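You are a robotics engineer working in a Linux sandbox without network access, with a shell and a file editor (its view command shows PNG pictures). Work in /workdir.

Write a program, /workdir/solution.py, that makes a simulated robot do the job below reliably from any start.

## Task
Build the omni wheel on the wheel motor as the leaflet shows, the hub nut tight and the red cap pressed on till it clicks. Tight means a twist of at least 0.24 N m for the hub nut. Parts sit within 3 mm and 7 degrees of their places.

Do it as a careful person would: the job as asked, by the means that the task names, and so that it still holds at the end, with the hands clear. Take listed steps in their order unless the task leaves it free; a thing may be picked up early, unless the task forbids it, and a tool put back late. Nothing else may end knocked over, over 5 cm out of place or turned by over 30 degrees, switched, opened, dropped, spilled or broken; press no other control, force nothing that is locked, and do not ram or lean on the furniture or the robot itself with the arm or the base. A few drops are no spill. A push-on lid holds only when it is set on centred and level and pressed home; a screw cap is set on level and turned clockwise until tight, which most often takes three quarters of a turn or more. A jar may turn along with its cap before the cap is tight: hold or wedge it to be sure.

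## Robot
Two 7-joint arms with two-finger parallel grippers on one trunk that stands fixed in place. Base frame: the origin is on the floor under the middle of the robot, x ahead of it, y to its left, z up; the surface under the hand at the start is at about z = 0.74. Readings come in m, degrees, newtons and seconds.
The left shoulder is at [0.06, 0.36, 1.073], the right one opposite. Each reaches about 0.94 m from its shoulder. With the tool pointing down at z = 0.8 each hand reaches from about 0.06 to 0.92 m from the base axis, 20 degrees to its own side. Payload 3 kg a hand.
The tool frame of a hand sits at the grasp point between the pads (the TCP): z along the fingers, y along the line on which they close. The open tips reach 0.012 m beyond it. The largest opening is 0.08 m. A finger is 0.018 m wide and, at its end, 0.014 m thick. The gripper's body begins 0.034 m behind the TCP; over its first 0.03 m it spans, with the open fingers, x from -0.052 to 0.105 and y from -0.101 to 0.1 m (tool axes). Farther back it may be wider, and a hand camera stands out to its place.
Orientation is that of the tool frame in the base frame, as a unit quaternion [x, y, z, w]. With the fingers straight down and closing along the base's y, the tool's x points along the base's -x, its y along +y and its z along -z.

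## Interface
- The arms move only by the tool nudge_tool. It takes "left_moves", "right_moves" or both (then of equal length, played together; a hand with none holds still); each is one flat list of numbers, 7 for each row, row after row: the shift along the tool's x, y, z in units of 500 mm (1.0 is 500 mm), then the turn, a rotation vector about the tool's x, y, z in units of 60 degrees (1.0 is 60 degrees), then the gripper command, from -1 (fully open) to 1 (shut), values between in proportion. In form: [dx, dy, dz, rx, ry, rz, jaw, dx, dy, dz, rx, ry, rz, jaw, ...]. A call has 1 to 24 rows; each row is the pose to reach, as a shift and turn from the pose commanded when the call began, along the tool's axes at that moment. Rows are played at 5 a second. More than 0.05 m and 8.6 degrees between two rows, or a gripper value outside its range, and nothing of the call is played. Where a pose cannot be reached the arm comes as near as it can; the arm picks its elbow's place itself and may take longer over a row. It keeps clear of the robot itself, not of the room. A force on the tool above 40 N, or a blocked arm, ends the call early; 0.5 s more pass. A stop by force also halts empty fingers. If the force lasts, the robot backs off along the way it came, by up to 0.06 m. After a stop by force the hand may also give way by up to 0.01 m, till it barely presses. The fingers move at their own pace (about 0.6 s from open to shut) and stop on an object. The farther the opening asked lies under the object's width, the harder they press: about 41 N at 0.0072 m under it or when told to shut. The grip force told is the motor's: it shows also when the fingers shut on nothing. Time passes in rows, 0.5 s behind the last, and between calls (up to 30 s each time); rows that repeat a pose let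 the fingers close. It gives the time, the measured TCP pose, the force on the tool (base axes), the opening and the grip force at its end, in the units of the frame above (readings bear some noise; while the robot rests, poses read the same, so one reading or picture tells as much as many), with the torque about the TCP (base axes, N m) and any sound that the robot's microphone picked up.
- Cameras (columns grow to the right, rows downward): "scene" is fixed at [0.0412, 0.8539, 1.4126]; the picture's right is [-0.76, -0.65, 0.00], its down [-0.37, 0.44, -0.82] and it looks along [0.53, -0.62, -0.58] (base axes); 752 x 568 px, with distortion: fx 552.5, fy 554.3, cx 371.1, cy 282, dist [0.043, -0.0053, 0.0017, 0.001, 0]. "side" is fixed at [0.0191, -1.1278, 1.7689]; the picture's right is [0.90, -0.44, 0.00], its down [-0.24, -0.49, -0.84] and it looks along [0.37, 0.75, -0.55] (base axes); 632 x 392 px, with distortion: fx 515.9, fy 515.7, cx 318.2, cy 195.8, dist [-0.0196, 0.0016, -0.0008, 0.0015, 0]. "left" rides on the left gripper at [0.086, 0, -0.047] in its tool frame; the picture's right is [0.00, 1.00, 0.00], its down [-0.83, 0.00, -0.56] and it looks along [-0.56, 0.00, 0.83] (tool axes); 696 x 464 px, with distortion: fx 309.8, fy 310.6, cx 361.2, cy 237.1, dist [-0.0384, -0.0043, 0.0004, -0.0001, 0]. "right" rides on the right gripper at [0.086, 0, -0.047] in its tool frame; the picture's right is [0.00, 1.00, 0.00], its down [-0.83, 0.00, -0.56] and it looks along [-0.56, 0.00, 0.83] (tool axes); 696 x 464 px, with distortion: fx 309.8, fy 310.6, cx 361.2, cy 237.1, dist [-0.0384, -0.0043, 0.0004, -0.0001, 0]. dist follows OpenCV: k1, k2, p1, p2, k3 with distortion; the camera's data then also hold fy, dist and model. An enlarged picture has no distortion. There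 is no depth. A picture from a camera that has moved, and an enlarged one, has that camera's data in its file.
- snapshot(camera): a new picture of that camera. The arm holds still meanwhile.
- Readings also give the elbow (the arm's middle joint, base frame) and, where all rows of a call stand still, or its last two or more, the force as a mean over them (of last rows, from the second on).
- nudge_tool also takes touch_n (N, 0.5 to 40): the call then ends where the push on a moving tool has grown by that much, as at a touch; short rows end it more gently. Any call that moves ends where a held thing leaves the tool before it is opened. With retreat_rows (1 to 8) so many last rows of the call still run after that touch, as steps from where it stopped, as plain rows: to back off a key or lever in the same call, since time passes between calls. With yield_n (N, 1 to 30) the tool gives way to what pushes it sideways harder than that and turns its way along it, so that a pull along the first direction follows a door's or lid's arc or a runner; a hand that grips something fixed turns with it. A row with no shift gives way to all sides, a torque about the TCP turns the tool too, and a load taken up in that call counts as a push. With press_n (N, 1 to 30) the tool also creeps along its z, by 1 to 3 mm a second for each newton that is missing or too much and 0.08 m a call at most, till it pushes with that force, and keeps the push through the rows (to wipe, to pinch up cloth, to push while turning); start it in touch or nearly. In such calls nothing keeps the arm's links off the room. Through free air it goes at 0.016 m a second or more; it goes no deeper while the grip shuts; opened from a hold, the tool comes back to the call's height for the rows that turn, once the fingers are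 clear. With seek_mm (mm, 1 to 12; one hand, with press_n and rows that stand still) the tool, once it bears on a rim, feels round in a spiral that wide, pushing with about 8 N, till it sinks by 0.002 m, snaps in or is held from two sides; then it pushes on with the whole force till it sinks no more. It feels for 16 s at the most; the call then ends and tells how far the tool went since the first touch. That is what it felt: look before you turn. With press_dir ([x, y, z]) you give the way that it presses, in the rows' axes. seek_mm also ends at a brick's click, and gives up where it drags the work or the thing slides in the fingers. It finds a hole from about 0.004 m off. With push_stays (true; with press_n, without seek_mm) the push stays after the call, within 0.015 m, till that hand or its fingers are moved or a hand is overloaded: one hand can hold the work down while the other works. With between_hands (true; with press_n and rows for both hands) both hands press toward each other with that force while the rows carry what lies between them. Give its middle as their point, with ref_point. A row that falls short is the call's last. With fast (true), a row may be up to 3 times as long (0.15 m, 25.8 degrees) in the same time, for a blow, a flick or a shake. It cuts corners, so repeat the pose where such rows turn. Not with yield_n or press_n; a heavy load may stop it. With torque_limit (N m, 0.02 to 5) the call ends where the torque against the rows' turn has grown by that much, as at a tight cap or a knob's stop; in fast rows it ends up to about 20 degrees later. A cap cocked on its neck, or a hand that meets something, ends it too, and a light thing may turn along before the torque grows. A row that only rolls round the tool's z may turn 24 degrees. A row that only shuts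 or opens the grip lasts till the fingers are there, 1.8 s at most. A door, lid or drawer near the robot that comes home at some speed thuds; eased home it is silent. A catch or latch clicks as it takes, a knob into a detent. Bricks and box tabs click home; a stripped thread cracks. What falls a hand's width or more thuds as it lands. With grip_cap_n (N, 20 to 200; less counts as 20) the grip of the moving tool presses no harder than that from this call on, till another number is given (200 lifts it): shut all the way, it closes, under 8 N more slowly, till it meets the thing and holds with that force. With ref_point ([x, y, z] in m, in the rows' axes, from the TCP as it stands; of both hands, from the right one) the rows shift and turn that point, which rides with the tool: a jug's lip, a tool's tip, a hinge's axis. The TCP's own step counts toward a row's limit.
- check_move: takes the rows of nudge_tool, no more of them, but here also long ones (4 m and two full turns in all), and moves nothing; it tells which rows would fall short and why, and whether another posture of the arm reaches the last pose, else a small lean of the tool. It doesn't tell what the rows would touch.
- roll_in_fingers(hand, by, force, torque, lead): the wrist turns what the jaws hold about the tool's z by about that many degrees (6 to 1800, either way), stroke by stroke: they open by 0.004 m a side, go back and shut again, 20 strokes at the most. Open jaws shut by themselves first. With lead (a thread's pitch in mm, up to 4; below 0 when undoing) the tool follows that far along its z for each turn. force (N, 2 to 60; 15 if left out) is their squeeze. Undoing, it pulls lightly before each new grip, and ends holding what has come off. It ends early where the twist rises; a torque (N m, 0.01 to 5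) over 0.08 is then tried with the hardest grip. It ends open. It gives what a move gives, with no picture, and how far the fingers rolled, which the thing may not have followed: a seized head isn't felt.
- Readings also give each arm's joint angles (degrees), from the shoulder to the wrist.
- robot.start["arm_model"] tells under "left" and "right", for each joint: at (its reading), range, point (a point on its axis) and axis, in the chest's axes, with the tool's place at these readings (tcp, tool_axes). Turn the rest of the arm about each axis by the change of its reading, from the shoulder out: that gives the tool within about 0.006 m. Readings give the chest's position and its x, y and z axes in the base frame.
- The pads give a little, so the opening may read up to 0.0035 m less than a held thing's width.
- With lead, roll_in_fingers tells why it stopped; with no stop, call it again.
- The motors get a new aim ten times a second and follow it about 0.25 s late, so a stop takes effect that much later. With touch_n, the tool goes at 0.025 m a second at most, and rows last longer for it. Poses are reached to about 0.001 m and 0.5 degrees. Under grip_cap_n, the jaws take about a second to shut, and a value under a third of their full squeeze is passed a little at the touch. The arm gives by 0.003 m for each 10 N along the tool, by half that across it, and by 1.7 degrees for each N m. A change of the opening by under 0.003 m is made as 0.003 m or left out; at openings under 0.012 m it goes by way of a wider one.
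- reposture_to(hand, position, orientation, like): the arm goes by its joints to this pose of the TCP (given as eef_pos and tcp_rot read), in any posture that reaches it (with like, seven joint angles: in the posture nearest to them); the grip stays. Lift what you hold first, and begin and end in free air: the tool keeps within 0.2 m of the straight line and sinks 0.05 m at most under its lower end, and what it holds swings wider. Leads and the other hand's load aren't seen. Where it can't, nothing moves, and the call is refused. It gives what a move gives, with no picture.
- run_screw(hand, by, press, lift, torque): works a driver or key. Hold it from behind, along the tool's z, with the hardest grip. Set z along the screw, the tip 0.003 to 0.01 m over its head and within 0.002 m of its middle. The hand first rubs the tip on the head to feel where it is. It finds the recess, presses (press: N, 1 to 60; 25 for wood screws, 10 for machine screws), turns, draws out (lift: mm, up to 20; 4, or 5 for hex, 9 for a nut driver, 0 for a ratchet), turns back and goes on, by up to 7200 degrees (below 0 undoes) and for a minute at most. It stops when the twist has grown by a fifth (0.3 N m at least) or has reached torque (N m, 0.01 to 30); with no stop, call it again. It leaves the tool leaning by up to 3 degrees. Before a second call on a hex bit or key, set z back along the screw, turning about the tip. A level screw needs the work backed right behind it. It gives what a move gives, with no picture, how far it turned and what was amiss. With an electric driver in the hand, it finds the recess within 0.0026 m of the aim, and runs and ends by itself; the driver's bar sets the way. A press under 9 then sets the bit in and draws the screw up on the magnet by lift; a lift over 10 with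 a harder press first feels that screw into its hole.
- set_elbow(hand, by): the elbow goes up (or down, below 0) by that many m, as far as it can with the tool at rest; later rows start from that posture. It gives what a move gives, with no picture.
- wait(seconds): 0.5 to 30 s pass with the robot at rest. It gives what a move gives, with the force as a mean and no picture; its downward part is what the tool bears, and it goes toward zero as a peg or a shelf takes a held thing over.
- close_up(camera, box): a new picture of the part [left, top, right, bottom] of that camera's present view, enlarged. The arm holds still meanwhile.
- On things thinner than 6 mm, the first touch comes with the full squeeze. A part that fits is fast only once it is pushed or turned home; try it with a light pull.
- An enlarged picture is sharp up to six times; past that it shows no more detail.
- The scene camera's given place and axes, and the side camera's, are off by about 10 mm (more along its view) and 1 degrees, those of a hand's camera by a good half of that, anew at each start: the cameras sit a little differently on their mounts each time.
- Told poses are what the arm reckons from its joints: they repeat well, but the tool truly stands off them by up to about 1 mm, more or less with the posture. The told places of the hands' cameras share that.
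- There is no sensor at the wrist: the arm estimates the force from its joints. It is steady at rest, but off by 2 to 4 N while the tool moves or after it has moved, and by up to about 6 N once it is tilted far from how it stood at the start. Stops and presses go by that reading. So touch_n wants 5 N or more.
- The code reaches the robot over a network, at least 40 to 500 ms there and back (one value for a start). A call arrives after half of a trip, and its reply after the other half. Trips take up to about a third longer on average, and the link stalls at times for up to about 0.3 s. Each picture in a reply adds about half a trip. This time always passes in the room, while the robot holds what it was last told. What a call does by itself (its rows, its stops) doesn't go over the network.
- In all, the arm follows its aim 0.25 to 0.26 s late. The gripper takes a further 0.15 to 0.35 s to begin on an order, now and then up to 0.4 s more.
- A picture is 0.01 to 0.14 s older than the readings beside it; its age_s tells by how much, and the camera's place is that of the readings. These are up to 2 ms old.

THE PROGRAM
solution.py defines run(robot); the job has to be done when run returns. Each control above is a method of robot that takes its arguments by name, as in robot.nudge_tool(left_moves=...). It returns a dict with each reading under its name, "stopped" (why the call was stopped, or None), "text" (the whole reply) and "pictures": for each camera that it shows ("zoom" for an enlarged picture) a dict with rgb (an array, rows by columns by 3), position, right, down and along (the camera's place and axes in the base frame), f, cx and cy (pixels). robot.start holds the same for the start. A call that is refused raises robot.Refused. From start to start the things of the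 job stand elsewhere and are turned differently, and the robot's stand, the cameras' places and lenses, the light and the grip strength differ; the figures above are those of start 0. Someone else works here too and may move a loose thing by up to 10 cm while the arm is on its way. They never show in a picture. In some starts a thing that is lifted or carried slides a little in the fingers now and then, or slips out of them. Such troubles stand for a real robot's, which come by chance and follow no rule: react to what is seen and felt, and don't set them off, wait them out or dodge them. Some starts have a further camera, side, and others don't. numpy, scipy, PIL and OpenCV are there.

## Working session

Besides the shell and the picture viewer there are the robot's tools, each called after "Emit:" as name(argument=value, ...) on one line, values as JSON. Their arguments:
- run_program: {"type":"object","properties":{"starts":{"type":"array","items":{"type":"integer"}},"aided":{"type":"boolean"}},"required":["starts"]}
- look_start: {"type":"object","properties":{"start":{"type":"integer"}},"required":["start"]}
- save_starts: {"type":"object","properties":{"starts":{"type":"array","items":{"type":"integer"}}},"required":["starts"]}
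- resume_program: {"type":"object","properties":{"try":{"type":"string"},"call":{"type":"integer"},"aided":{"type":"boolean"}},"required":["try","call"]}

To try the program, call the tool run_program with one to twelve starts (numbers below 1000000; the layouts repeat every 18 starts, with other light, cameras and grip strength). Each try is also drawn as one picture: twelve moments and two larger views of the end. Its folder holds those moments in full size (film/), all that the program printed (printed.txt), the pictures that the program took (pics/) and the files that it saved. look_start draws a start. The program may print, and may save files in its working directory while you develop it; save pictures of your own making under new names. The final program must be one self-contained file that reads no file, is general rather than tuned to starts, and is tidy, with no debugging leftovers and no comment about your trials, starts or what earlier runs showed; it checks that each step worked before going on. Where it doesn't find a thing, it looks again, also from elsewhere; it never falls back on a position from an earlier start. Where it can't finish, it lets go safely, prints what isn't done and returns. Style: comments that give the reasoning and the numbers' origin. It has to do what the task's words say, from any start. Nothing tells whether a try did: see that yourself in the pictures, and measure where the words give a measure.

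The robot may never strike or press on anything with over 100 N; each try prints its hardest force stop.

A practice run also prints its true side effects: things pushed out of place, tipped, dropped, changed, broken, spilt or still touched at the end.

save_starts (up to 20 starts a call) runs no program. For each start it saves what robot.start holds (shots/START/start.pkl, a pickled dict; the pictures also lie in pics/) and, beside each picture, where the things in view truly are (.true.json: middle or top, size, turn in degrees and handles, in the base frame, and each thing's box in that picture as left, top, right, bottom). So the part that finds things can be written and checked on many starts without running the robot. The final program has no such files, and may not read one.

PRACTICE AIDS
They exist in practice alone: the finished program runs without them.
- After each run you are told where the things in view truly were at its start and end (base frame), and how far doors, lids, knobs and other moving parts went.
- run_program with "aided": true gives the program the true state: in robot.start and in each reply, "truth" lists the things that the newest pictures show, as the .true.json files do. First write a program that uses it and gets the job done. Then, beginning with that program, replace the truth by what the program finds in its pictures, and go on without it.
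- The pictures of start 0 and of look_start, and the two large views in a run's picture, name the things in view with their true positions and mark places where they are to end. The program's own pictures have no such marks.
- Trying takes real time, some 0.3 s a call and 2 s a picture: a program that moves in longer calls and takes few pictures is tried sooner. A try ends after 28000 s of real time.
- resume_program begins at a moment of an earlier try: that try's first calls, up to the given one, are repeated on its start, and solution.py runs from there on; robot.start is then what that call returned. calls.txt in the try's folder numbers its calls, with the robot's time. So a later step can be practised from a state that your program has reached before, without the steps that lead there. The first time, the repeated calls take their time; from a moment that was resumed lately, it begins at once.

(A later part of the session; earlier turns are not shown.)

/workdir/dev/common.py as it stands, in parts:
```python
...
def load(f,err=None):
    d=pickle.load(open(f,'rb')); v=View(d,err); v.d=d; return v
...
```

```bash
cd /workdir && ls runs | tail -3; d=$(ls -d runs/029* | head -1); ls $d | head -20; grep -h -i "roll_in" runs/029*/calls.txt | cut -c1-260 | head -12; grep -h -i "twist" runs/029*/notes.txt | cut -c1-330 | head -30
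```

```text
029_start63
029_start64
029_start65
calls.txt
cp.pkl
film
film.png
log.pkl
notes.txt
pics
printed.txt
seen.pkl
solution.py
511 962.1 s roll_in_fingers
515 1035.6 s roll_in_fingers
519 1068.7 s roll_in_fingers
521 1083.3 s roll_in_fingers
475 741.3 s roll_in_fingers
479 813.6 s roll_in_fingers
483 833.7 s roll_in_fingers
485 846.9 s roll_in_fingers
493 774.5 s roll_in_fingers
497 847.4 s roll_in_fingers
501 868.6 s roll_in_fingers
503 881.4 s roll_in_fingers
519 1069s    TEXT fingers rolled: 134.0 | strokes: 4 | stopped: the twist at the wrist rose to the torque asked for
519 1069s   roll the twist at the wrist rose to the torque asked for [-2.6  0.6  1.1] [ 0.09 -0.11  0.  ] 0.0515
521 1083s    TEXT fingers rolled: 1.0 | strokes: 2 | stopped: the twist at the wrist rose to the torque asked for
483 834s    TEXT fingers rolled: 12.0 | strokes: 2 | stopped: the twist at the wrist rose to the torque asked for
483 834s   roll the twist at the wrist rose to the torque asked for [ 1.8  0.3 -0.1] [0.14 0.28 0.13] 0.0507
485 847s    TEXT fingers rolled: 1.0 | strokes: 2 | stopped: the twist at the wrist rose to the torque asked for
501 869s    TEXT fingers rolled: 32.0 | strokes: 2 | stopped: the twist at the wrist rose to the torque asked for
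501 869s   roll the twist at the wrist rose to the torque asked for [ 0.8 -0.1 -0.3] [-0.12  0.12 -0.07] 0.0517
503 881s    TEXT fingers rolled: 1.0 | strokes: 2 | stopped: the twist at the wrist rose to the torque asked for
512 958s    TEXT fingers rolled: 11.0 | strokes: 2 | stopped: the twist at the wrist rose to the torque asked for
512 958s   roll the twist at the wrist rose to the torque asked for [-1.3  0.6 -1.5] [-0.1  -0.34  0.1 ] 0.0505
514 972s    TEXT fingers rolled: 1.0 | strokes: 2 | stopped: the twist at the wrist rose to the torque asked for
513 896s    TEXT fingers rolled: 37.0 | strokes: 2 | stopped: the twist at the wrist rose to the torque asked for
513 896s   roll the twist at the wrist rose to the torque asked for [ 0.6  1.9 -0.5] [-0.21  0.03 -0.24] 0.0507
515 910s    TEXT fingers rolled: 1.0 | strokes: 2 | stopped: the twist at the wrist rose to the torque asked for
588 1308s    TEXT fingers rolled: 108.0 | strokes: 4 | stopped: the twist at the wrist rose to the torque asked for
588 1308s   roll the twist at the wrist rose to the torque asked for [-1.3  1.1  1.3] [-0.12 -0.34 -0.02] 0.0518
590 1334s    TEXT fingers rolled: 50.0 | strokes: 3 | stopped: the twist at the wrist rose to the torque asked for
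482 1025s    TEXT fingers rolled: 48.0 | strokes: 2 | stopped: the twist at the wrist rose to the torque asked for
482 1025s   roll the twist at the wrist rose to the torque asked for [-1.3  0.2 -0.5] [-0.19 -0.37 -0.3 ] 0.0517
484 1040s    TEXT fingers rolled: 1.0 | strokes: 2 | stopped: the twist at the wrist rose to the torque asked for
548 924s    TEXT fingers rolled: 41.0 | strokes: 2 | stopped: the twist at the wrist rose to the torque asked for
548 924s   roll the twist at the wrist rose to the torque asked for [-0.2 -0.9 -0.6] [-0.01 -0.1  -0.11] 0.0506
550 938s    TEXT fingers rolled: 2.0 | strokes: 2 | stopped: the twist at the wrist rose to the torque asked for
526 975s    TEXT fingers rolled: 2.0 | strokes: 2 | stopped: the twist at the wrist rose to the torque asked for
526 975s   roll the twist at the wrist rose to the torque asked for [ 2.4  0.3 -0.6] [-0.12  0.17  0.01] 0.0506
528 989s    TEXT fingers rolled: 2.0 | strokes: 2 | stopped: the twist at the wrist rose to the torque asked for
520 1108s    TEXT fingers rolled: 11.0 | strokes: 2 | stopped: the twist at the wrist rose to the torque asked for
520 1108s   roll the twist at the wrist rose to the torque asked for [ 0.9 -0.6  0. ] [ 0.06  0.22 -0.25] 0.0508
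549 1051s    TEXT fingers rolled: 64.0 | strokes: 3 | stopped: the twist at the wrist rose to the torque asked for
```

```bash
cd /workdir && grep -h "fingers rolled" runs/0*/notes.txt | sed 's/.*strokes: [0-9]*//' | sort | uniq -c; python3 - <<'EOF'
import pickle
L=pickle.load(open('/workdir/runs/029_start59/log.pkl','rb'))
print(type(L),len(L))
for e in L:
    if 'roll_in' in str(e)[:200]:
        print([ (list(x.keys()) if isinstance(x,dict) else x) for x in e] if not isinstance(e,dict) else e.keys())
EOF
grep -B8 -A3 "rolled: 50.0" runs/029*/notes.txt | cut -c1-220; for f in runs/02[1-9]*/notes.txt; do grep -h "fingers rolled" $f | sed 's/.*rolled: \([0-9.]*\).*/\1/' | tr '\n' ' '; echo; done | grep -v '^$' | head -70
```

```text
    157 
      3  | stopped: the arm has no room for the strokes
      1  | stopped: the grip shut on nothing
    277  | stopped: the twist at the wrist rose to the torque asked for
<class 'list'> 617
['roll_in_fingers', ['hand', 'by', 'force', 'torque', 'lead'], ['stopped', 'text', 'clock', 'left_eef_pos', 'left_tcp_rot', 'left_contact_force', 'left_mean force', 'left_moment', 'left_opening', 'left_gripper_force', 'left_joint angles', 'left_elbow', 'right_eef_pos', 'right_tcp_rot', 'right_contact_force', 'right_mean force', 'right_moment', 'right_opening', 'right_gripper_force', 'right_joint angles', 'right_elbow', 'chest position', 'chest axes', 'fingers rolled', 'strokes', 'pictures']]
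['roll_in_fingers', ['hand', 'by', 'force', 'torque', 'lead'], ['stopped', 'text', 'clock', 'left_eef_pos', 'left_tcp_rot', 'left_contact_force', 'left_mean force', 'left_moment', 'left_opening', 'left_gripper_force', 'left_joint angles', 'left_elbow', 'right_eef_pos', 'right_tcp_rot', 'right_contact_force', 'right_mean force', 'right_moment', 'right_opening', 'right_gripper_force', 'right_joint angles', 'right_elbow', 'chest position', 'chest axes', 'fingers rolled', 'strokes', 'pictures']]
['roll_in_fingers', ['hand', 'by', 'force', 'torque', 'lead'], ['stopped', 'text', 'clock', 'left_eef_pos', 'left_tcp_rot', 'left_contact_force', 'left_mean force', 'left_moment', 'left_opening', 'left_gripper_force', 'left_joint angles', 'left_elbow', 'right_eef_pos', 'right_tcp_rot', 'right_contact_force', 'right_mean force', 'right_moment', 'right_opening', 'right_gripper_force', 'right_joint angles', 'right_elbow', 'chest position', 'chest axes', 'fingers rolled', 'strokes', 'pictures']]
['roll_in_fingers', ['hand', 'by', 'force', 'torque', 'lead'], ['stopped', 'text', 'clock', 'left_eef_pos', 'left_tcp_rot', 'left_contact_force', 'left_mean force', 'left_moment', 'left_opening', 'left_gripper_force', 'left_joint angles', 'left_elbow', 'right_eef_pos', 'right_tcp_rot', 'right_contact_force', 'right_mean force', 'right_moment', 'right_opening', 'right_gripper_force', 'right_joint angles', 'right_elbow', 'chest position', 'chest axes', 'fingers rolled', 'strokes', 'pictures']]
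['roll_in_fingers', ['hand', 'by', 'force', 'torque'], ['stopped', 'text', 'clock', 'left_eef_pos', 'left_tcp_rot', 'left_contact_force', 'left_mean force', 'left_moment', 'left_opening', 'left_gripper_force', 'left_joint angles', 'left_elbow', 'right_eef_pos', 'right_tcp_rot', 'right_contact_force', 'right_mean force', 'right_moment', 'right_opening', 'right_gripper_force', 'right_joint angles', 'right_elbow', 'chest position', 'chest axes', 'fingers rolled', 'strokes', 'pictures']]
runs/029_start59/notes.txt-580 1202s   roll None [-1.7  1.7 -1. ] [-0.2  -0.4  -0.05] 0.0507
runs/029_start59/notes.txt-581 1202s   nut at 1.3 0.86 [615.   40.3 851.1] y89.9 t0.2
runs/029_start59/notes.txt-584 1276s    TEXT fingers rolled: 515.0 | strokes: 8
runs/029_start59/notes.txt-584 1276s   roll None [-1.2  0.5  0.4] [-0.07 -0.29 -0.01] 0.0518
runs/029_start59/notes.txt-585 1276s   nut at 0.9 0.90 [614.8  39.8 850.8] y89.9 t0.4
runs/029_start59/notes.txt-588 1308s    TEXT fingers rolled: 108.0 | strokes: 4 | stopped: the twist at the wrist rose to the torque asked for
runs/029_start59/notes.txt-588 1308s   roll the twist at the wrist rose to the torque asked for [-1.3  1.1  1.3] [-0.12 -0.34 -0.02] 0.0518
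runs/029_start59/notes.txt-589 1308s   nut at 1.0 0.85 [614.8  40.  850.8] y89.9 t0.3
runs/029_start59/notes.txt:590 1334s    TEXT fingers rolled: 50.0 | strokes: 3 | stopped: the twist at the wrist rose to the torque asked for
runs/029_start59/notes.txt-590 1334s   again 
runs/029_start59/notes.txt-591 1335s === checkpoint
runs/029_start59/notes.txt-591 1335s STEP cap 1
1070.0 1080.0 128.0 49.0 180.0 1.0 1.0 0.0 1.0 59.0 1.0 0.0 1.0 1.0 1.0 57.0 1.0 57.0 1.0 60.0 1.0 0.0 2.0 0.0 323.0 60.0 175.0 60.0 30.0 60.0 2.0 31.0 82.0 60.0 1.0 60.0 82.0 60.0 1.0 60.0 2.0 57.0 1.0 60.0 
1080.0 1080.0 27.0 1.0 11.0 0.0 1.0 0.0 1.0 1.0 2.0 0.0 70.0 60.0 1.0 1.0 1.0 60.0 49.0 2.0 49.0 31.0 17.0 0.0 17.0 0.0 15.0 60.0 17.0 1.0 17.0 0.0 17.0 0.0 21.0 60.0 22.0 49.0 17.0 0.0 17.0 0.0 17.0 1.0 
1080.0 1080.0 11.0 1.0 183.0 2.0 1.0 60.0 1.0 1.0 2.0 60.0 1.0 60.0 82.0 60.0 1.0 60.0 256.0 1.0 82.0 60.0 76.0 60.0 0.0 60.0 1.0 60.0 122.0 36.0 60.0 30.0 2.0 60.0 2.0 60.0 2.0 60.0 2.0 60.0 410.0 542.0 2.0 2.0 2.0 
1050.0 1050.0 63.0 0.0 330.0 0.0 0.0 57.0 1.0 60.0 1.0 60.0 0.0 1.0 1.0 59.0 1.0 1.0 0.0 1.0 1.0 0.0 1.0 0.0 1.0 0.0 1.0 57.0 1.0 1.0 1.0 1.0 1.0 0.0 1.0 1.0 1.0 1.0 1.0 0.0 1.0 0.0 1.0 0.0 
1070.0 1070.0 42.0 1.0 60.0 1.0 89.0 1.0 83.0 60.0 61.0 1.0 2.0 60.0 60.0 0.0 2.0 60.0 2.0 60.0 2.0 60.0 11.0 60.0 41.0 60.0 11.0 60.0 197.0 2.0 1.0 0.0 11.0 1.0 67.0 60.0 890.0 2.0 60.0 2.0 60.0 67.0 1.0 351.0 29.0 
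1060.0 1060.0 47.0 1.0 62.0 60.0 39.0 56.0 163.0 60.0 164.0 60.0 1.0 2.0 2.0 2.0 164.0 60.0 92.0 50.0 310.0 2.0 17.0 60.0 17.0 0.0 522.0 60.0 136.0 1.0 137.0 0.0 21.0 0.0 171.0 60.0 22.0 60.0 22.0 60.0 701.0 70.0 60.0 23.0 2.0 
1080.0 880.0 215.0 60.0 563.0 60.0 600.0 360.0 60.0 545.0 60.0 268.0 60.0 0.0 0.0 441.0 60.0 260.0 2.0 1.0 60.0 1.0 0.0 1.0 0.0 1.0 60.0 75.0 60.0 89.0 60.0 1.0 57.0 1.0 0.0 82.0 60.0 2.0 60.0 1.0 0.0 2.0 60.0 1.0 1.0 
1030.0 1020.0 185.0 60.0 
1080.0 1080.0 2.0 1.0 
1080.0 1080.0 11.0 1.0 
1060.0 1050.0 63.0 1.0 
1070.0 1070.0 47.0 2.0 
1080.0 880.0 189.0 1.0 
1080.0 880.0 355.0 60.0 
1080.0 880.0 241.0 60.0 
1070.0 1070.0 21.0 1.0 
1080.0 1080.0 31.0 1.0 
1030.0 1030.0 134.0 1.0 
1070.0 1080.0 12.0 1.0 
1080.0 1080.0 32.0 1.0 
1080.0 1080.0 11.0 1.0 
1070.0 1070.0 37.0 1.0 
1060.0 1060.0 515.0 108.0 50.0 
1050.0 1080.0 48.0 1.0 
1060.0 1060.0 41.0 2.0 
1080.0 1080.0 2.0 2.0 
1080.0 1080.0 11.0 60.0 
1050.0 1050.0 64.0 57.0 
1070.0 1070.0 47.0 1.0 
```

```bash
cd /workdir && grep -H "fingers rolled: \(60\|57\|50\)\.0" runs/02[2-9]*/notes.txt | cut -c1-200; echo; grep -h "fingers rolled\|nut at" $(ls runs/021*/notes.txt | sed -n 3p) | cut -c1-150 | head -50; cat dev/tr.sh; ls runs/029_start63; cat runs/029_start63/printed.txt
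```

```text
runs/024_start43/notes.txt:525 1010s    TEXT fingers rolled: 60.0 | strokes: 1
runs/026_start49/notes.txt:504 896s    TEXT fingers rolled: 60.0 | strokes: 1
runs/026_start51/notes.txt:723 1436s    TEXT fingers rolled: 60.0 | strokes: 1
runs/029_start59/notes.txt:590 1334s    TEXT fingers rolled: 50.0 | strokes: 3 | stopped: the twist at the wrist rose to the torque asked for
runs/029_start63/notes.txt:522 1117s    TEXT fingers rolled: 60.0 | strokes: 1
runs/029_start64/notes.txt:551 1077s    TEXT fingers rolled: 57.0 | strokes: 4 | stopped: the twist at the wrist rose to the torque asked for

cd /workdir; for d in runs/$1; do echo "== $d"; grep -E "${2:-TROUBLE|FOUND|NOPLAN|RETRY|set down|straighten|real|DONE|Error|GiveUp:|DROP}" $d/notes.txt | grep -v "its way: the held thing left" | sed 's/the commanded pose is now the measured one//; s/arm stopped on its way: stopped//; s/  */ /g; s/\(set down [a-z ]*\)\[[^]]*\]/\1/' | sed 's/{.*//' | awk '{k=$0; sub(/^[0-9]+ [0-9]+s/,"",k); if (k!=a && k!=b) {$2=""; print}; b=a; a=k}' | cut -c1-${3:-110}; done
calls.txt
cp.pkl
film
film.png
log.pkl
notes.txt
pics
printed.txt
seen.pkl
solution.py
The wheel is built, the nut is tight and the cap has clicked.
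```

```bash
cd /workdir && for f in $(grep -l "rolled: 890\|rolled: 701" runs/021*/notes.txt); do echo $f; grep -h "fingers rolled\|nut at\|heard\|crack" $f | sed 's/TEXT fingers//; s/the twist at the wrist rose to the torque asked for/TW/; s/\[.*//' | cut -c1-70 | paste -sd' ' | sed 's/  */ /g' | cut -c1-2600; done; grep -h "fingers rolled\|nut at\|  roll" runs/029_start63/notes.txt runs/024_start43/notes.txt runs/026_start49/notes.txt runs/026_start51/notes.txt | cut -c1-150
```

```text
runs/021_start29/notes.txt
467 819s nut at 9.5 0.82 470 893s rolled: 1070.0 | strokes: 7 471 893s nut at 5.7 0.84 474 968s rolled: 1070.0 | strokes: 7 475 968s nut at 0.9 0.86 478 991s rolled: 42.0 | strokes: 2 | stopped: TW 479 991s nut at 1.0 0.82 480 1005s rolled: 1.0 | strokes: 2 | stopped: TW 487 1012s nut at 1.1 0.82 490 1034s rolled: 60.0 | strokes: 3 | stopped: TW 491 1034s nut at 1.0 0.82 492 1049s rolled: 1.0 | strokes: 2 | stopped: TW 499 1058s nut at 0.6 0.81 502 1090s rolled: 89.0 | strokes: 4 | stopped: TW 503 1090s nut at 1.0 0.88 504 1105s rolled: 1.0 | strokes: 2 | stopped: TW 511 1114s nut at 1.0 0.80 514 1147s rolled: 83.0 | strokes: 4 | stopped: TW 515 1147s nut at 0.6 0.86 516 1156s rolled: 60.0 | strokes: 1 523 1168s nut at 1.4 0.81 526 1198s rolled: 61.0 | strokes: 4 | stopped: TW 527 1198s nut at 0.6 0.84 528 1213s rolled: 1.0 | strokes: 2 | stopped: TW 535 1222s nut at 1.4 0.81 538 1240s rolled: 2.0 | strokes: 2 | stopped: TW 539 1240s nut at 0.9 0.79 540 1249s rolled: 60.0 | strokes: 1 547 1259s nut at 1.5 0.81 550 1289s rolled: 60.0 | strokes: 4 | stopped: TW 551 1289s nut at 0.9 0.83 552 1304s rolled: 0.0 | strokes: 2 | stopped: TW 559 1314s nut at 1.4 0.81 562 1332s rolled: 2.0 | strokes: 2 | stopped: TW 563 1332s nut at 0.5 0.84 564 1342s rolled: 60.0 | strokes: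 1 571 1351s nut at 1.0 0.84 574 1370s rolled: 2.0 | strokes: 2 | stopped: TW 575 1370s nut at 0.6 0.88 576 1379s rolled: 60.0 | strokes: 1 583 1388s nut at 1.0 0.84 586 1407s rolled: 2.0 | strokes: 2 | stopped: TW 587 1407s nut at 0.9 0.86 588 1416s rolled: 60.0 | strokes: 1 595 1425s nut at 1.0 0.84 598 1444s rolled: 11.0 | strokes: 2 | stopped: TW 599 1444s nut at 0.7 0.86 600 1453s rolled: 60.0 | strokes: 1 607 1462s nut at 1.0 0.84 610 1484s rolled: 41.0 | strokes: 2 | stopped: TW 611 1484s nut at 1.1 0.84 612 1502s rolled: 60.0 | strokes: 2 619 1511s nut at 1.0 0.83 622 1530s rolled: 11.0 | strokes: 2 | stopped: TW 623 1530s nut at 1.5 0.83 624 1540s rolled: 60.0 | strokes: 1 631 1549s nut at 0.5 0.82 634 1604s rolled: 197.0 | strokes: 7 | stopped: TW 635 1604s nut at 0.8 0.85 636 1618s rolled: 2.0 | strokes: 2 | stopped: TW 643 1627s nut at 0.5 0.81 646 1646s rolled: 1.0 | strokes: 2 | stopped: TW 647 1646s nut at 0.7 0.83 648 1660s rolled: 0.0 | strokes: 2 | stopped: TW 655 1668s nut at 1.0 0.81 658 1687s rolled: 11.0 | strokes: 2 | stopped: TW 659 1687s nut at 1.1 0.85 660 1702s rolled: 1.0 | strokes: 2 | stopped: TW 667 1709s nut at 1.1 0.82 670 1740s rolled: 67.0 | strokes: 4 | stopped: TW 671 1740s nut at 1.1 0.81 672 1750s rolled: 60.0 | strokes: 1 679 1761s nut at 1.0 0.82 682 182
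runs/021_start30/notes.txt
473 636s nut at 9.7 0.80 476 707s rolled: 1060.0 | strokes: 7 477 707s nut at 5.6 0.79 480 780s rolled: 1060.0 | strokes: 7 481 780s nut at 1.2 0.85 484 802s rolled: 47.0 | strokes: 2 | stopped: TW 485 802s nut at 0.1 0.86 486 816s rolled: 1.0 | strokes: 2 | stopped: TW 493 821s nut at -0.2 0.79 496 849s rolled: 62.0 | strokes: 4 | stopped: TW 497 849s nut at 1.1 0.83 498 858s rolled: 60.0 | strokes: 1 505 867s nut at 0.6 0.79 508 885s rolled: 39.0 | strokes: 2 | stopped: TW 509 885s nut at 0.4 0.81 510 912s rolled: 56.0 | strokes: 4 | stopped: TW 517 917s nut at 0.7 0.79 520 948s rolled: 163.0 | strokes: 4 | stopped: TW 521 948s nut at 0.5 0.85 522 956s rolled: 60.0 | strokes: 1 529 962s nut at -0.1 0.83 532 992s rolled: 164.0 | strokes: 4 | stopped: TW 533 992s nut at 0.4 0.83 534 1000s rolled: 60.0 | strokes: 1 541 1006s nut at -0.1 0.82 544 1023s rolled: 1.0 | strokes: 2 | stopped: TW 545 1023s nut at 0.7 0.84 546 1036s rolled: 2.0 | strokes: 2 | stopped: TW 553 1042s nut at 0.8 0.80 556 1058s rolled: 2.0 | strokes: 2 | stopped: TW 557 1058s nut at 0.4 0.83 558 1072s rolled: 2.0 | strokes: 2 | stopped: TW 565 1077s nut at -0.2 0.84 568 1108s rolled: 164.0 | strokes: 4 | stopped: TW 569 1108s nut at 0.6 0.81 570 1124s rolled: 60.0 | strokes: 2 577 1131s nut at 0.6 0.77 580 1152s rolled: 92.0 | strokes: 3 | stopped: TW 581 1152s nut at 1.0 0.85 582 1177s rolled: 50.0 | strokes: 3 | stopped: TW 589 1185s nut at 0.8 0.79 592 1240s rolled: 310.0 | strokes: 8 | stopped: TW 593 1240s nut at 0.9 0.76 594 1261s rolled: 2.0 | strokes: 2 | stopped: TW 601 1269s nut at 0.8 0.83 604 1286s rolled: 17.0 | strokes: 2 | stopped: TW 605 1286s nut at 0.9 0.85 606 1293s rolled: 60.0 | strokes: 1 613 1300s nut at 0.8 0.85 616 1317s rolled: 17.0 | strokes: 2 | stopped: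 TW 617 1317s nut at 0.5 0.83 618 1331s rolled: 0.0 | strokes: 2 | stopped: TW 625 1336s nut at -0.2 0.84 628 1402s rolled: 522.0 | strokes: 8 | stopped: TW 629 1402s nut at 0.6 0.79 630 1411s rolled: 60.0 | strokes: 1 637 1417s nut at -0.1 0.86 640 1468s rolled: 136.0 | strokes: 6 | stopped: TW 641 1468s nut at 1.1 0.81 642 1481s rolled: 1.0 | strokes: 2 | stopped: TW 649 1488s nut at -0.0 0.84 652 1538s rolled: 137.0 | strokes: 6 | stopped: TW 653 1538s nut at 1.2 0.83 654 1551s rolled: 0.0 | strokes: 2 | stopped: TW 661 1557s nut at 0.7 0.83 664 1574s rolled: 21.0 | strokes: 2 | stopped: TW 665 1574s nut at 0.8 0.84 666 1587s rolled: 0.0 | strokes: 2 | stopped: TW 673 1593s nut at 0.8 0.82 676 1623s rolled: 171.0 | strokes: 4 | stopped: TW 677 1623s nut at 0.3 0.85 678 1632s rolled: 60.0 | strokes: 1 685 
509 942s   nut at 10.5 0.84 [664.3 140.3 859.8] y89.7 t0.7
512 1013s    TEXT fingers rolled: 1080.0 | strokes: 7
512 1013s   roll None [ 2.4 -0.2 -1. ] [ 0.11  0.2  -0.14] 0.0505
513 1013s   nut at 6.6 0.84 [665.1 139.5 855.9] y89.7 t0.4
516 1087s    TEXT fingers rolled: 1080.0 | strokes: 7
516 1087s   roll None [ 1.8 -0.8 -0.2] [ 0.07  0.24 -0.14] 0.0505
517 1087s   nut at 1.4 0.83 [664.4 140.6 850.7] y89.7 t1.0
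520 1108s    TEXT fingers rolled: 11.0 | strokes: 2 | stopped: the twist at the wrist rose to the torque asked for
520 1108s   roll the twist at the wrist rose to the torque asked for [ 0.9 -0.6  0. ] [ 0.06  0.22 -0.25] 0.0508
521 1108s   nut at 1.5 0.83 [665.  139.1 850.8] y89.7 t0.7
522 1117s    TEXT fingers rolled: 60.0 | strokes: 1
512 817s   nut at 9.2 0.85 [714.8  39.  859.4] y90.0 t0.8
515 890s    TEXT fingers rolled: 1030.0 | strokes: 7
515 890s   roll None [-0.6 -2.2  0. ] [-0.02 -0.31  0.01] 0.0516
516 890s   nut at 5.5 0.87 [715.   39.7 855.7] y90.0 t0.3
519 965s    TEXT fingers rolled: 1020.0 | strokes: 7
519 965s   roll None [-1.8  0.6 -0.5] [-0.15 -0.15 -0.03] 0.0513
520 965s   nut at 1.3 0.86 [715.4  39.6 851.6] y90.0 t0.2
523 1000s    TEXT fingers rolled: 185.0 | strokes: 4 | stopped: the twist at the wrist rose to the torque asked for
523 1000s   roll the twist at the wrist rose to the torque asked for [-2.1 -1.2 -3.1] [-0.13 -0.23  0.  ] 0.0508
524 1000s   nut at 0.6 0.88 [715.4  39.4 850.8] y90.0 t1.0
525 1010s    TEXT fingers rolled: 60.0 | strokes: 1
491 682s   nut at 9.8 0.79 [565.2  89.2 859.8] y89.7 t0.1
494 751s    TEXT fingers rolled: 1080.0 | strokes: 7
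494 751s   roll None [0.2 0.9 0.9] [-0.04 -0.08 -0.11] 0.0515
495 751s   nut at 5.7 0.83 [565.1  88.5 855.7] y89.7 t0.5
498 817s    TEXT fingers rolled: 880.0 | strokes: 6
498 817s   roll None [ 1.1  0.3 -0.6] [-0.18  0.24 -0.02] 0.0506
499 817s   nut at 2.1 0.82 [565.2  89.2 852.1] y89.7 t0.2
502 888s    TEXT fingers rolled: 355.0 | strokes: 8 | stopped: the twist at the wrist rose to the torque asked for
502 888s   roll the twist at the wrist rose to the torque asked for [ 1.5  2.7 -0.3] [-0.35  0.13 -0.04] 0.0518
503 888s   nut at 0.5 0.82 [565.4  88.5 850.5] y89.7 t1.0
504 896s    TEXT fingers rolled: 60.0 | strokes: 1
710 1252s   nut at 9.0 0.84 [615.8  89.5 859.3] y90.2 t0.7
713 1322s    TEXT fingers rolled: 1080.0 | strokes: 7
713 1322s   roll None [0.3 0.1 1.9] [ 0.15  0.15 -0.03] 0.0517
714 1322s   nut at 5.8 0.88 [615.9  90.2 856.1] y90.2 t0.1
717 1389s    TEXT fingers rolled: 880.0 | strokes: 6
717 1389s   roll None [ 0.1  2.4 -0.1] [0.03 0.18 0.07] 0.0517
718 1389s   nut at 1.9 0.90 [615.7  90.8 852.2] y90.2 t0.5
721 1428s    TEXT fingers rolled: 241.0 | strokes: 4 | stopped: the twist at the wrist rose to the torque asked for
721 1428s   roll the twist at the wrist rose to the torque asked for [1.3 2.  0.8] [-0.05  0.32  0.09] 0.0517
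722 1428s   nut at 0.9 0.84 [615.4  89.7 851.2] y90.2 t0.7
723 1436s    TEXT fingers rolled: 60.0 | strokes: 1
```

```bash
cd /workdir && grep -h "grip 3[0-9]" runs/029_start*/notes.txt | awk '{print $5}' | sort -n | uniq -c | sort -k2 -n | awk '{printf "%s:%s ",$2,$1}'; echo; for d in runs/02[4-9]*; do [ -f $d/notes.txt ] && echo $d $(grep -h "  grip " $d/notes.txt | tail -1 | awk '{print $4,$5}') $(grep -h "fingers rolled" $d/notes.txt | sed 's/.*rolled: \([0-9]*\).*strokes: \([0-9]*\)/\1(\2)/; s/ | stopped.*/T/' | tr '\n' ' '); done; grep -h "STEP cap" -A6 runs/029_start63/notes.txt | head -12; grep -h "STEP cap" -A6 runs/026_start49/notes.txt | head -12
```

```text
20.3:1 20.7:2 20.8:2 20.9:1 21.0:4 21.2:1 21.4:1 21.5:1 24.2:1 24.6:1 24.7:4 24.8:1 24.9:4 25.0:2 25.1:1 25.2:3 25.3:4 25.4:3 25.5:5 25.6:1 25.7:1 25.8:1 25.9:1 26.0:2 26.1:2 26.4:3 28.2:1 28.6:1 28.7:1 29.0:4 29.1:1 29.2:4 29.4:1 29.5:1 29.6:3 29.7:1 29.8:3 30.0:1 30.1:2 30.2:1 30.3:1 30.4:1 30.5:1 30.8:2 30.9:5 31.0:1 31.1:1 31.2:2 31.3:1 31.5:2 31.6:2 31.8:1 32.0:4 32.1:1 32.2:1 32.3:2 32.6:1 32.9:1 35.5:1 35.6:2 35.8:3 35.9:1 36.0:4 36.2:2 36.3:1 36.4:1 36.6:1 37.6:1 37.7:2 37.8:3 37.9:3 38.0:1 38.3:1 38.4:1 38.5:1 41.0:1 41.3:1 41.5:1 41.6:4 41.7:1 41.8:2 41.9:4 42.0:3 42.1:4 42.2:2 42.3:3 
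runs/024_start42 34.8 39.0
runs/024_start43 20.9 43.8 1030(7) 1020(7) 185(4)T 60(1)
runs/024_start44 20.8 22.1 1080(7) 1080(7) 2(2)T 1(2)T
runs/024_start45 21.1 44.2 1080(7) 1080(7) 11(2)T 1(2)T
runs/024_start46 21.0 31.2 1060(7) 1050(7) 63(3)T 1(2)T
runs/024_start47 20.9 36.1 1070(7) 1070(7) 47(2)T 2(2)T
runs/025_start42 34.8 38.7
runs/026_start48 21.1 42.5 1080(7) 880(6) 189(4)T 1(2)T
runs/026_start49 21.1 21.1 1080(7) 880(6) 355(8)T 60(1)
runs/026_start50 34.7 40.8
runs/026_start51 21.1 22.0 1080(7) 880(6) 241(4)T 60(1)
runs/026_start52 21.1 26.8 1070(7) 1070(7) 21(2)T 1(2)T
runs/026_start53 21.0 42.8 1080(7) 1080(7) 31(2)T 1(2)T
runs/027_start50 34.7 40.9
runs/028_start49 21.1 21.0
runs/029_start54 20.8 30.5 1030(7) 1030(7) 134(4)T 1(2)T
runs/029_start55 21.0 26.5 1070(7) 1080(7) 12(2)T 1(2)T
runs/029_start56 21.1 25.6 1080(7) 1080(7) 32(2)T 1(2)T
runs/029_start57 20.5 25.4 1080(7) 1080(7) 11(2)T 1(2)T
runs/029_start58 20.9 41.8 1070(7) 1070(7) 37(2)T 1(2)T
runs/029_start59 20.7 37.7 1060(7) 1060(7) 515(8) 108(4)T 50(3)T
runs/029_start60 21.1 42.2 1050(7) 1080(7) 48(2)T 1(2)T
runs/029_start61 21.0 32.0 1060(7) 1060(7) 41(2)T 2(2)T
runs/029_start62 20.7 29.2 1080(7) 1080(7) 2(2)T 2(2)T
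runs/029_start63 21.4 20.7 1080(7) 1080(7) 11(2)T 60(1)
runs/029_start64 21.1 36.2 1050(7) 1050(7) 64(3)T 57(4)T
runs/029_start65 20.7 31.4 1070(7) 1070(7) 47(2)T 1(2)T
503 932s STEP cap 1
504 932s plan nut left cost -1.78 of 1152 -60/0 -60/0
508 942s   wheel orange plate 0.81 [664.2 139.8 825.3] y-88.0 t0.1
509 942s   nut at 10.5 0.84 [664.3 140.3 859.8] y89.7 t0.7
512 1013s    TEXT fingers rolled: 1080.0 | strokes: 7
512 1013s   roll None [ 2.4 -0.2 -1. ] [ 0.11  0.2  -0.14] 0.0505
513 1013s   nut at 6.6 0.84 [665.1 139.5 855.9] y89.7 t0.4
--
523 1119s STEP cap 1
524 1119s plan cap left cost 1.07 of 1128 -75/0 -90/0
528 1128s   confirm 1.00 [676.4 289.4 740.1] y0.0 t0.1 moved [ 0.5 -2.5  0.1]
532 1135s   grip 21.4 20.7 [ 0.1 -0.   0.1] [ 1.7 -0.2  0.4]
485 676s STEP cap 1
486 676s plan nut left cost -1.88 of 1152 -75/0 -75/0
490 682s   wheel orange plate 0.83 [565.5  89.1 826. ] y-90.1 t0.0
491 682s   nut at 9.8 0.79 [565.2  89.2 859.8] y89.7 t0.1
494 751s    TEXT fingers rolled: 1080.0 | strokes: 7
494 751s   roll None [0.2 0.9 0.9] [-0.04 -0.08 -0.11] 0.0515
495 751s   nut at 5.7 0.83 [565.1  88.5 855.7] y89.7 t0.5
--
505 897s STEP cap 1
507 904s plan cap right cost 1.67 of 883 120/0 135/0
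511 910s   confirm 1.00 [619.4 -32.8 740.3] y0.0 t0.0 moved [-1.6 -0.8  1.8]
515 916s   grip 21.1 21.1 [ 0.3 -0.7  0.2] [-0.7  1.2  0.1]
```

```bash
cd /workdir && cat > dev/twist.py <<'EOF'
import numpy as np, cv2
def run(robot):
    s=robot.start
    side=min(('left','right'),key=lambda k:s[k+'_eef_pos'][2])
    print(side,s[side+'_eef_pos'],s[side+'_joint angles'])
    def show(tag,r): print(tag,r[side+'_moment'],r[side+'_contact_force'],r[side+'_opening'],r[side+'_gripper_force'],r[side+'_joint angles'][6],r['stopped'],r.get('heard'))
    def mv(rz,jaw,n=1,**o):
        rows=[]
        for k in range(n): rows+=[0,0,0,0,0,rz*(k+1)/n/60,jaw]
        robot.nudge_tool(**{side+'_moves':rows},**o); return robot.wait(seconds=1)
    def pic(name):
        p=robot.close_up(camera=side,box=[281,250,441,357])['pictures']['zoom']; cv2.imwrite(name+'.png',p['rgb'][...,::-1])
    op=1-2*0.0508/0.08
    show('rest',robot.wait(seconds=1)); pic('A')
    for rep in range(2):
        show('shut',mv(0,1,4,grip_cap_n=200))
        for k in range(6): show('turn',mv(0.7,1))
        for k in range(3): show('turn5',mv(5,1,3))
        show('open',mv(0,op,4))
        show('back',mv(-19.2,op,4)); pic('B%d'%rep)
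    for k in range(3): show('free',mv(0.7,op))
    for k in range(2): show('free5',mv(5,op,3))
EOF
cp solution.py /tmp/devsol.py; cp dev/twist.py solution.py
```

```text
(no output)
```

Emit:
resume_program(try="029_start63", call=520)

```text
start 63: the program ran to its end; ended at 1214 s after 62 calls; force stops 0; side effects: none; picture: runs/030_start63/film.png
truly, at the start (base frame, m): blue star plate middle [0.51, 0.289, 0.746], turned -165.0 degrees; white star plate middle [0.475, 0.508, 0.751], turned 86.0 degrees; orange star plate middle [0.721, 0.405, 0.747], turned -76.0 degrees; rubber roller middle [0.575, -0.013, 0.759], turned -16.0 degrees; rubber roller middle [0.563, -0.054, 0.759], turned -16.0 degrees; rubber roller middle [0.551, -0.094, 0.759], turned -16.0 degrees; rubber roller middle [0.54, -0.134, 0.759], turned -16.0 degrees; rubber roller middle [0.528, -0.175, 0.759], turned -16.0 degrees; rubber roller middle [0.517, -0.215, 0.759], turned -16.0 degrees; rubber roller middle [0.64, -0.032, 0.759], turned -16.0 degrees; rubber roller middle [0.628, -0.073, 0.759], turned -16.0 degrees; rubber roller middle [0.617, -0.113, 0.759], turned -16.0 degrees; rubber roller middle [0.605, -0.153, 0.759], turned -16.0 degrees; rubber roller middle [0.594, -0.194, 0.759], turned -16.0 degrees; rubber roller middle [0.582, -0.234, 0.759], turned -16.0 degrees; drive dowel middle [0.75, -0.123, 0.772], turned -96.0 degrees
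truly, at the end (base frame, m): blue star plate middle [0.665, 0.14, 0.798], turned -88.0 degrees; white star plate middle [0.665, 0.14, 0.815], turned 92.0 degrees; orange star plate middle [0.665, 0.14, 0.833], turned -88.0 degrees; rubber roller middle [0.695, 0.194, 0.801], turned -28.0 degrees; rubber roller middle [0.604, 0.138, 0.801], turned 91.0 degrees; rubber roller middle [0.727, 0.141, 0.801], turned -88.0 degrees; rubber roller middle [0.663, 0.203, 0.823], turned 2.0 degrees; rubber roller middle [0.698, 0.087, 0.801], turned 32.0 degrees; rubber roller middle [0.635, 0.086, 0.801], turned -28.0 degrees; rubber roller middle [0.633, 0.192, 0.801], turned 32.0 degrees; rubber roller middle [0.61, 0.169, 0.823], turned 61.0 degrees; rubber roller middle [0.718, 0.173, 0.823], turned -59.0 degrees; rubber roller middle [0.719, 0.111, 0.823], turned -118.0 degrees; rubber roller middle [0.613, 0.108, 0.823], turned -58.0 degrees; rubber roller middle [0.667, 0.079, 0.823], turned 2.0 degrees; drive dowel middle [0.665, 0.121, 0.81], turned -15.0 degrees
left [0.6649, 0.1399, 0.8639] [4.4, 32.9, 16.9, 105.7, -13.7, 43.5, -55.0]
rest [0.07, 0.23, -0.25] [0.9, -0.6, 0.0] 0.0508 0.1 -55.0 None None
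shut [0.05, 0.32, -0.38] [-0.7, 0.2, 1.6] 0.0325 20.5 -55.1 None None
turn [0.07, 0.03, -0.19] [1.3, -1.0, 0.0] 0.0325 21.0 -55.6 None None
turn [0.16, 0.48, -0.12] [0.5, -0.1, 1.1] 0.0325 20.9 -56.4 None None
turn [0.14, 0.37, -0.03] [3.1, -2.1, 0.0] 0.0325 20.9 -56.8 None None
turn [0.06, 0.14, -0.07] [2.1, -1.6, 0.1] 0.0325 20.8 -57.5 None None
turn [0.13, 0.24, -0.09] [-0.7, 0.0, 1.6] 0.0329 21.1 -58.2 None None
turn [0.09, 0.29, 0.02] [2.8, -1.9, -0.1] 0.0329 20.6 -58.9 None None
turn5 [0.04, 0.03, -0.02] [1.6, -1.4, -0.3] 0.0332 21.2 -63.3 None None
turn5 [0.08, 0.27, -0.11] [-0.1, -1.2, -0.1] 0.0335 21.3 -67.9 None None
turn5 [-0.01, -0.01, -0.05] [3.7, -0.7, -0.5] 0.0335 21.0 -72.6 None None
open [-0.02, 0.19, -0.08] [0.3, -0.6, -0.6] 0.0505 0.1 -72.6 None None
back [0.11, 0.3, -0.05] [2.0, -1.2, -0.4] 0.0505 0.2 -55.2 None None
shut [0.12, 0.19, -0.25] [1.3, -0.8, 0.1] 0.0329 20.8 -55.4 None None
turn [0.03, 0.51, -0.09] [3.2, -1.1, -0.4] 0.0325 21.3 -56.0 None None
turn [0.08, 0.14, -0.14] [2.7, -1.4, -0.5] 0.0325 21.5 -56.5 None None
turn [0.05, 0.15, -0.03] [2.9, -1.5, -0.5] 0.0325 20.9 -57.0 None None
turn [0.04, 0.1, 0.05] [2.1, -1.5, -0.5] 0.0325 21.1 -57.8 None None
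turn [0.07, 0.31, 0.12] [3.8, -2.1, -0.5] 0.0325 21.1 -58.1 None None
turn [0.03, 0.18, 0.05] [0.8, -0.6, 0.0] 0.0325 20.9 -58.8 None None
turn5 [0.06, 0.49, 0.04] [2.3, -0.4, 0.6] 0.0332 21.0 -63.4 None None
turn5 [0.04, 0.21, 0.15] [0.7, -1.1, -0.1] 0.0335 21.2 -68.0 None None
turn5 [0.05, 0.26, -0.01] [3.7, 1.1, 0.8] 0.0335 20.9 -72.7 None None
open [0.03, 0.33, 0.01] [1.9, -0.6, -0.4] 0.0505 0.1 -72.7 None None
back [0.12, 0.46, -0.17] [1.6, -0.5, 0.7] 0.0505 0.0 -55.4 None None
free [0.09, 0.44, -0.12] [1.7, -0.3, 0.4] 0.0505 0.0 -55.8 None None
free [0.07, 0.48, -0.15] [1.9, -0.1, 0.7] 0.0505 0.0 -56.6 None None
free [0.08, 0.47, -0.13] [1.9, -0.1, 0.5] 0.0505 0.0 -57.1 None None
free5 [0.07, 0.4, -0.16] [1.8, 0.4, 0.8] 0.0505 0.0 -61.7 None None
free5 [0.09, 0.52, -0.08] [1.7, 0.4, -0.4] 0.0505 0.1 -66.2 None None
```

```bash
cd /workdir && python3 -c "
import cv2,numpy as np
d='runs/030_start63/'
I=[cv2.imread(d+n+'.png') for n in ('A','B0','B1')]
D=cv2.absdiff(I[0],I[2])*3
cv2.imwrite('dev/s.png',np.vstack([np.hstack(I[:2]),np.hstack([I[2],D])]))"; grep -l "torque" runs/*/solution.py | xargs grep -ho "torque=[0-9.A-Za-z_]*\|NUT_TWIST = [0-9.]*" | sort | uniq -c
```

```text
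     67 NUT_TWIST = 0.3
     17 torque=0.3
    114 torque=NUT_TWIST
      1 torque=tq
```

View /workdir/dev/s.png

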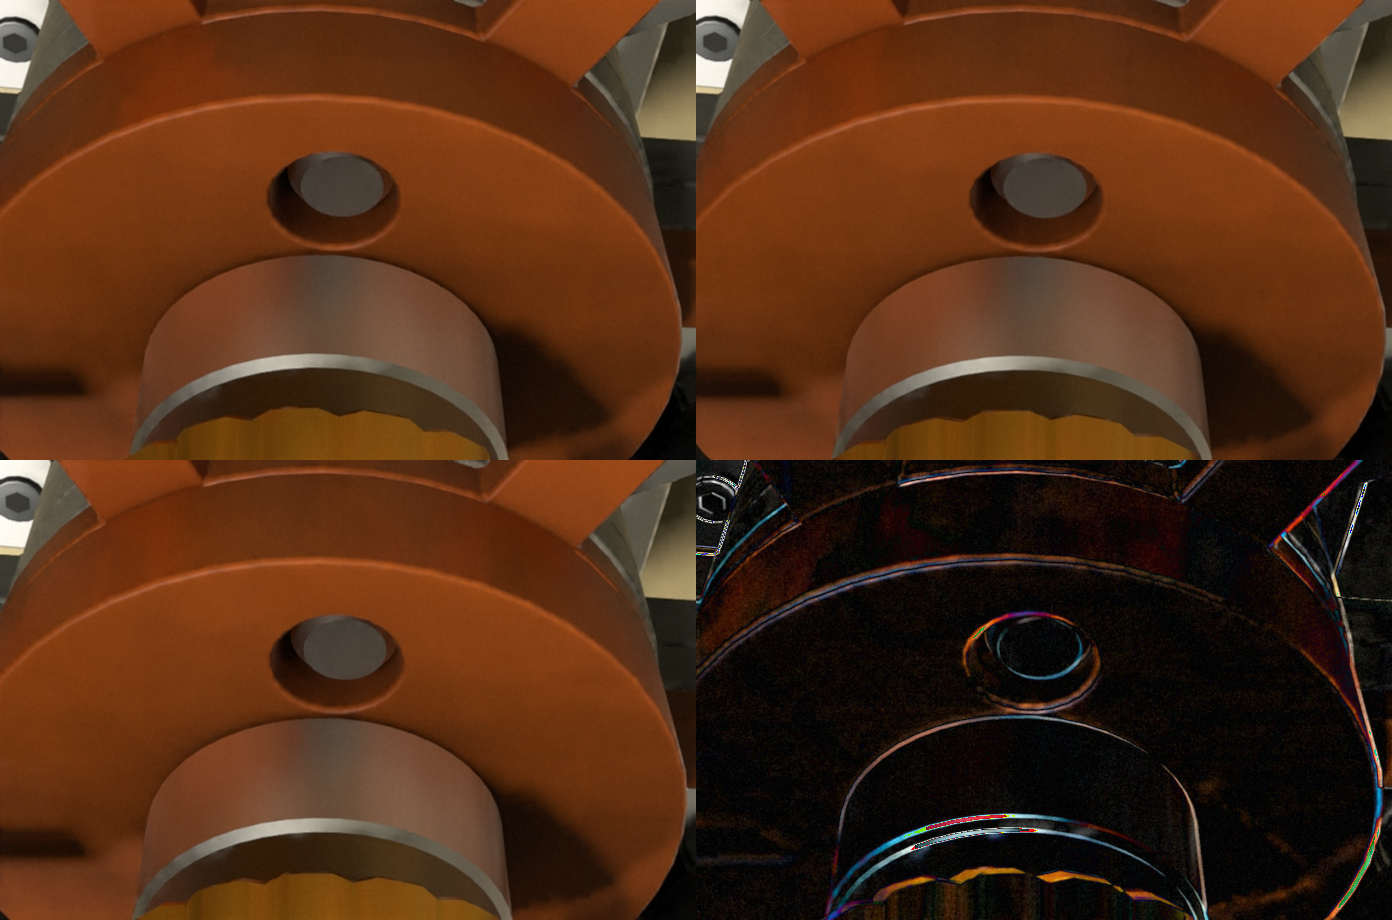

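```bash
cd /workdir && grep -l "torque=tq" runs/*/solution.py; cat $(dirname $(grep -l "torque=tq" runs/*/solution.py))/printed.txt | cut -c1-200 | tail -30; cat > dev/twist.py <<'EOF'
import numpy as np, cv2
from scipy.spatial.transform import Rotation as R
def run(robot):
    s=robot.start
    side=min(('left','right'),key=lambda k:s[k+'_eef_pos'][2])
    def yaw(r):
        x=R.from_quat(r[side+'_tcp_rot']).as_matrix()[:,0]; return -np.degrees(np.arctan2(x[1],x[0]))
    y0=yaw(s); strips=[]
    def mv(rz,jaw,n=1,**o):
        rows=[]
        for k in range(n): rows+=[0,0,0,0,0,rz*(k+1)/n/60,jaw]
        return robot.nudge_tool(**{side+'_moves':rows},**o)
    def show(tag,r,p=True):
        a=(yaw(r)-y0+180)%360-180
        print(tag,'%.1f'%a,r[side+'_moment'][2],r[side+'_opening'],(r['stopped'] or '')[:60],r.get('heard') or '')
        if p:
            im=robot.close_up(camera=side,box=[281,320,441,427])['pictures']['zoom']['rgb'][60:190,:,::-1].copy()
            cv2.putText(im,'%s %.1f'%(tag,a),(5,25),0,0.8,(255,255,255),2); im[:,348]=255; strips.append(im)
        return a
    op=1-2*0.0508/0.08
    for t in (0.1,0.15,0.2,0.3): show('free %.2f'%t,mv(6,op,4,torque_limit=t),False)
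    show('shut',mv(0,1,4,grip_cap_n=200))
    for t in (0.1,0.15,0.2,0.25,0.3,0.35,0.4,0.5,0.6,0.8,0.3,0.4,0.5):
        show('t %.2f'%t,mv(6,1,4,torque_limit=t))
    cv2.imwrite('S.png',np.hstack([np.vstack(strips[:7]),np.vstack(strips[7:])]))
EOF
cp dev/twist.py solution.py
```

```text
runs/019_start0/solution.py
```

Emit:
resume_program(try="029_start63", call=520)

```text
start 63: the program ran to its end; ended at 1151 s after 32 calls; force stops 0; side effects: omni nut is still touched; picture: runs/031_start63/film.png
truly, at the start (base frame, m): blue star plate middle [0.51, 0.289, 0.746], turned -165.0 degrees; white star plate middle [0.475, 0.508, 0.751], turned 86.0 degrees; orange star plate middle [0.721, 0.405, 0.747], turned -76.0 degrees; rubber roller middle [0.575, -0.013, 0.759], turned -16.0 degrees; rubber roller middle [0.563, -0.054, 0.759], turned -16.0 degrees; rubber roller middle [0.551, -0.094, 0.759], turned -16.0 degrees; rubber roller middle [0.54, -0.134, 0.759], turned -16.0 degrees; rubber roller middle [0.528, -0.175, 0.759], turned -16.0 degrees; rubber roller middle [0.517, -0.215, 0.759], turned -16.0 degrees; rubber roller middle [0.64, -0.032, 0.759], turned -16.0 degrees; rubber roller middle [0.628, -0.073, 0.759], turned -16.0 degrees; rubber roller middle [0.617, -0.113, 0.759], turned -16.0 degrees; rubber roller middle [0.605, -0.153, 0.759], turned -16.0 degrees; rubber roller middle [0.594, -0.194, 0.759], turned -16.0 degrees; rubber roller middle [0.582, -0.234, 0.759], turned -16.0 degrees; drive dowel middle [0.75, -0.123, 0.772], turned -96.0 degrees
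truly, at the end (base frame, m): blue star plate middle [0.665, 0.14, 0.798], turned -88.0 degrees; white star plate middle [0.665, 0.14, 0.815], turned 92.0 degrees; orange star plate middle [0.665, 0.14, 0.833], turned -88.0 degrees; rubber roller middle [0.695, 0.194, 0.801], turned -28.0 degrees; rubber roller middle [0.604, 0.138, 0.801], turned 91.0 degrees; rubber roller middle [0.727, 0.141, 0.801], turned -88.0 degrees; rubber roller middle [0.663, 0.203, 0.823], turned 2.0 degrees; rubber roller middle [0.635, 0.086, 0.801], turned -28.0 degrees; rubber roller middle [0.633, 0.192, 0.801], turned 32.0 degrees; rubber roller middle [0.61, 0.169, 0.823], turned 61.0 degrees; rubber roller middle [0.718, 0.173, 0.823], turned -59.0 degrees; rubber roller middle [0.719, 0.111, 0.823], turned -118.0 degrees; rubber roller middle [0.613, 0.108, 0.823], turned -58.0 degrees; rubber roller middle [0.667, 0.079, 0.823], turned 2.0 degrees; drive dowel middle [0.665, 0.121, 0.81], turned -15.0 degrees; drive dowel middle [0.665, 0.159, 0.81], turned -76.0 degrees
free 0.10 6.2 -0.2 0.0508  
free 0.15 12.2 -0.19 0.0508  
free 0.20 18.1 -0.17 0.0508  
free 0.30 24.1 -0.27 0.0508  
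shut 24.1 -0.4 0.0332  
t 0.10 30.0 -0.28 0.0325  
t 0.15 30.6 -0.35 0.0325 stopped in row 2 (left hand): the torque grew by the amount  
t 0.20 30.7 -0.28 0.0325 stopped in row 2 (left hand): the torque grew by the amount  
t 0.25 31.3 -0.32 0.0325 stopped in row 3 (left hand): the torque grew by the amount  
t 0.30 31.5 -0.14 0.0325 stopped in row 2 (left hand): the torque grew by the amount  
t 0.35 37.0 0.09 0.0332  
t 0.40 43.5 0.19 0.0335  
t 0.50 49.1 0.02 0.0335  
t 0.60 55.5 -0.07 0.0332  
t 0.80 61.3 0.12 0.0325  
t 0.30 63.2 0.07 0.0325 stopped in row 3 (left hand): the torque grew by the amount  
t 0.40 68.7 0.17 0.0332  
t 0.50 74.9 0.11 0.0335
```

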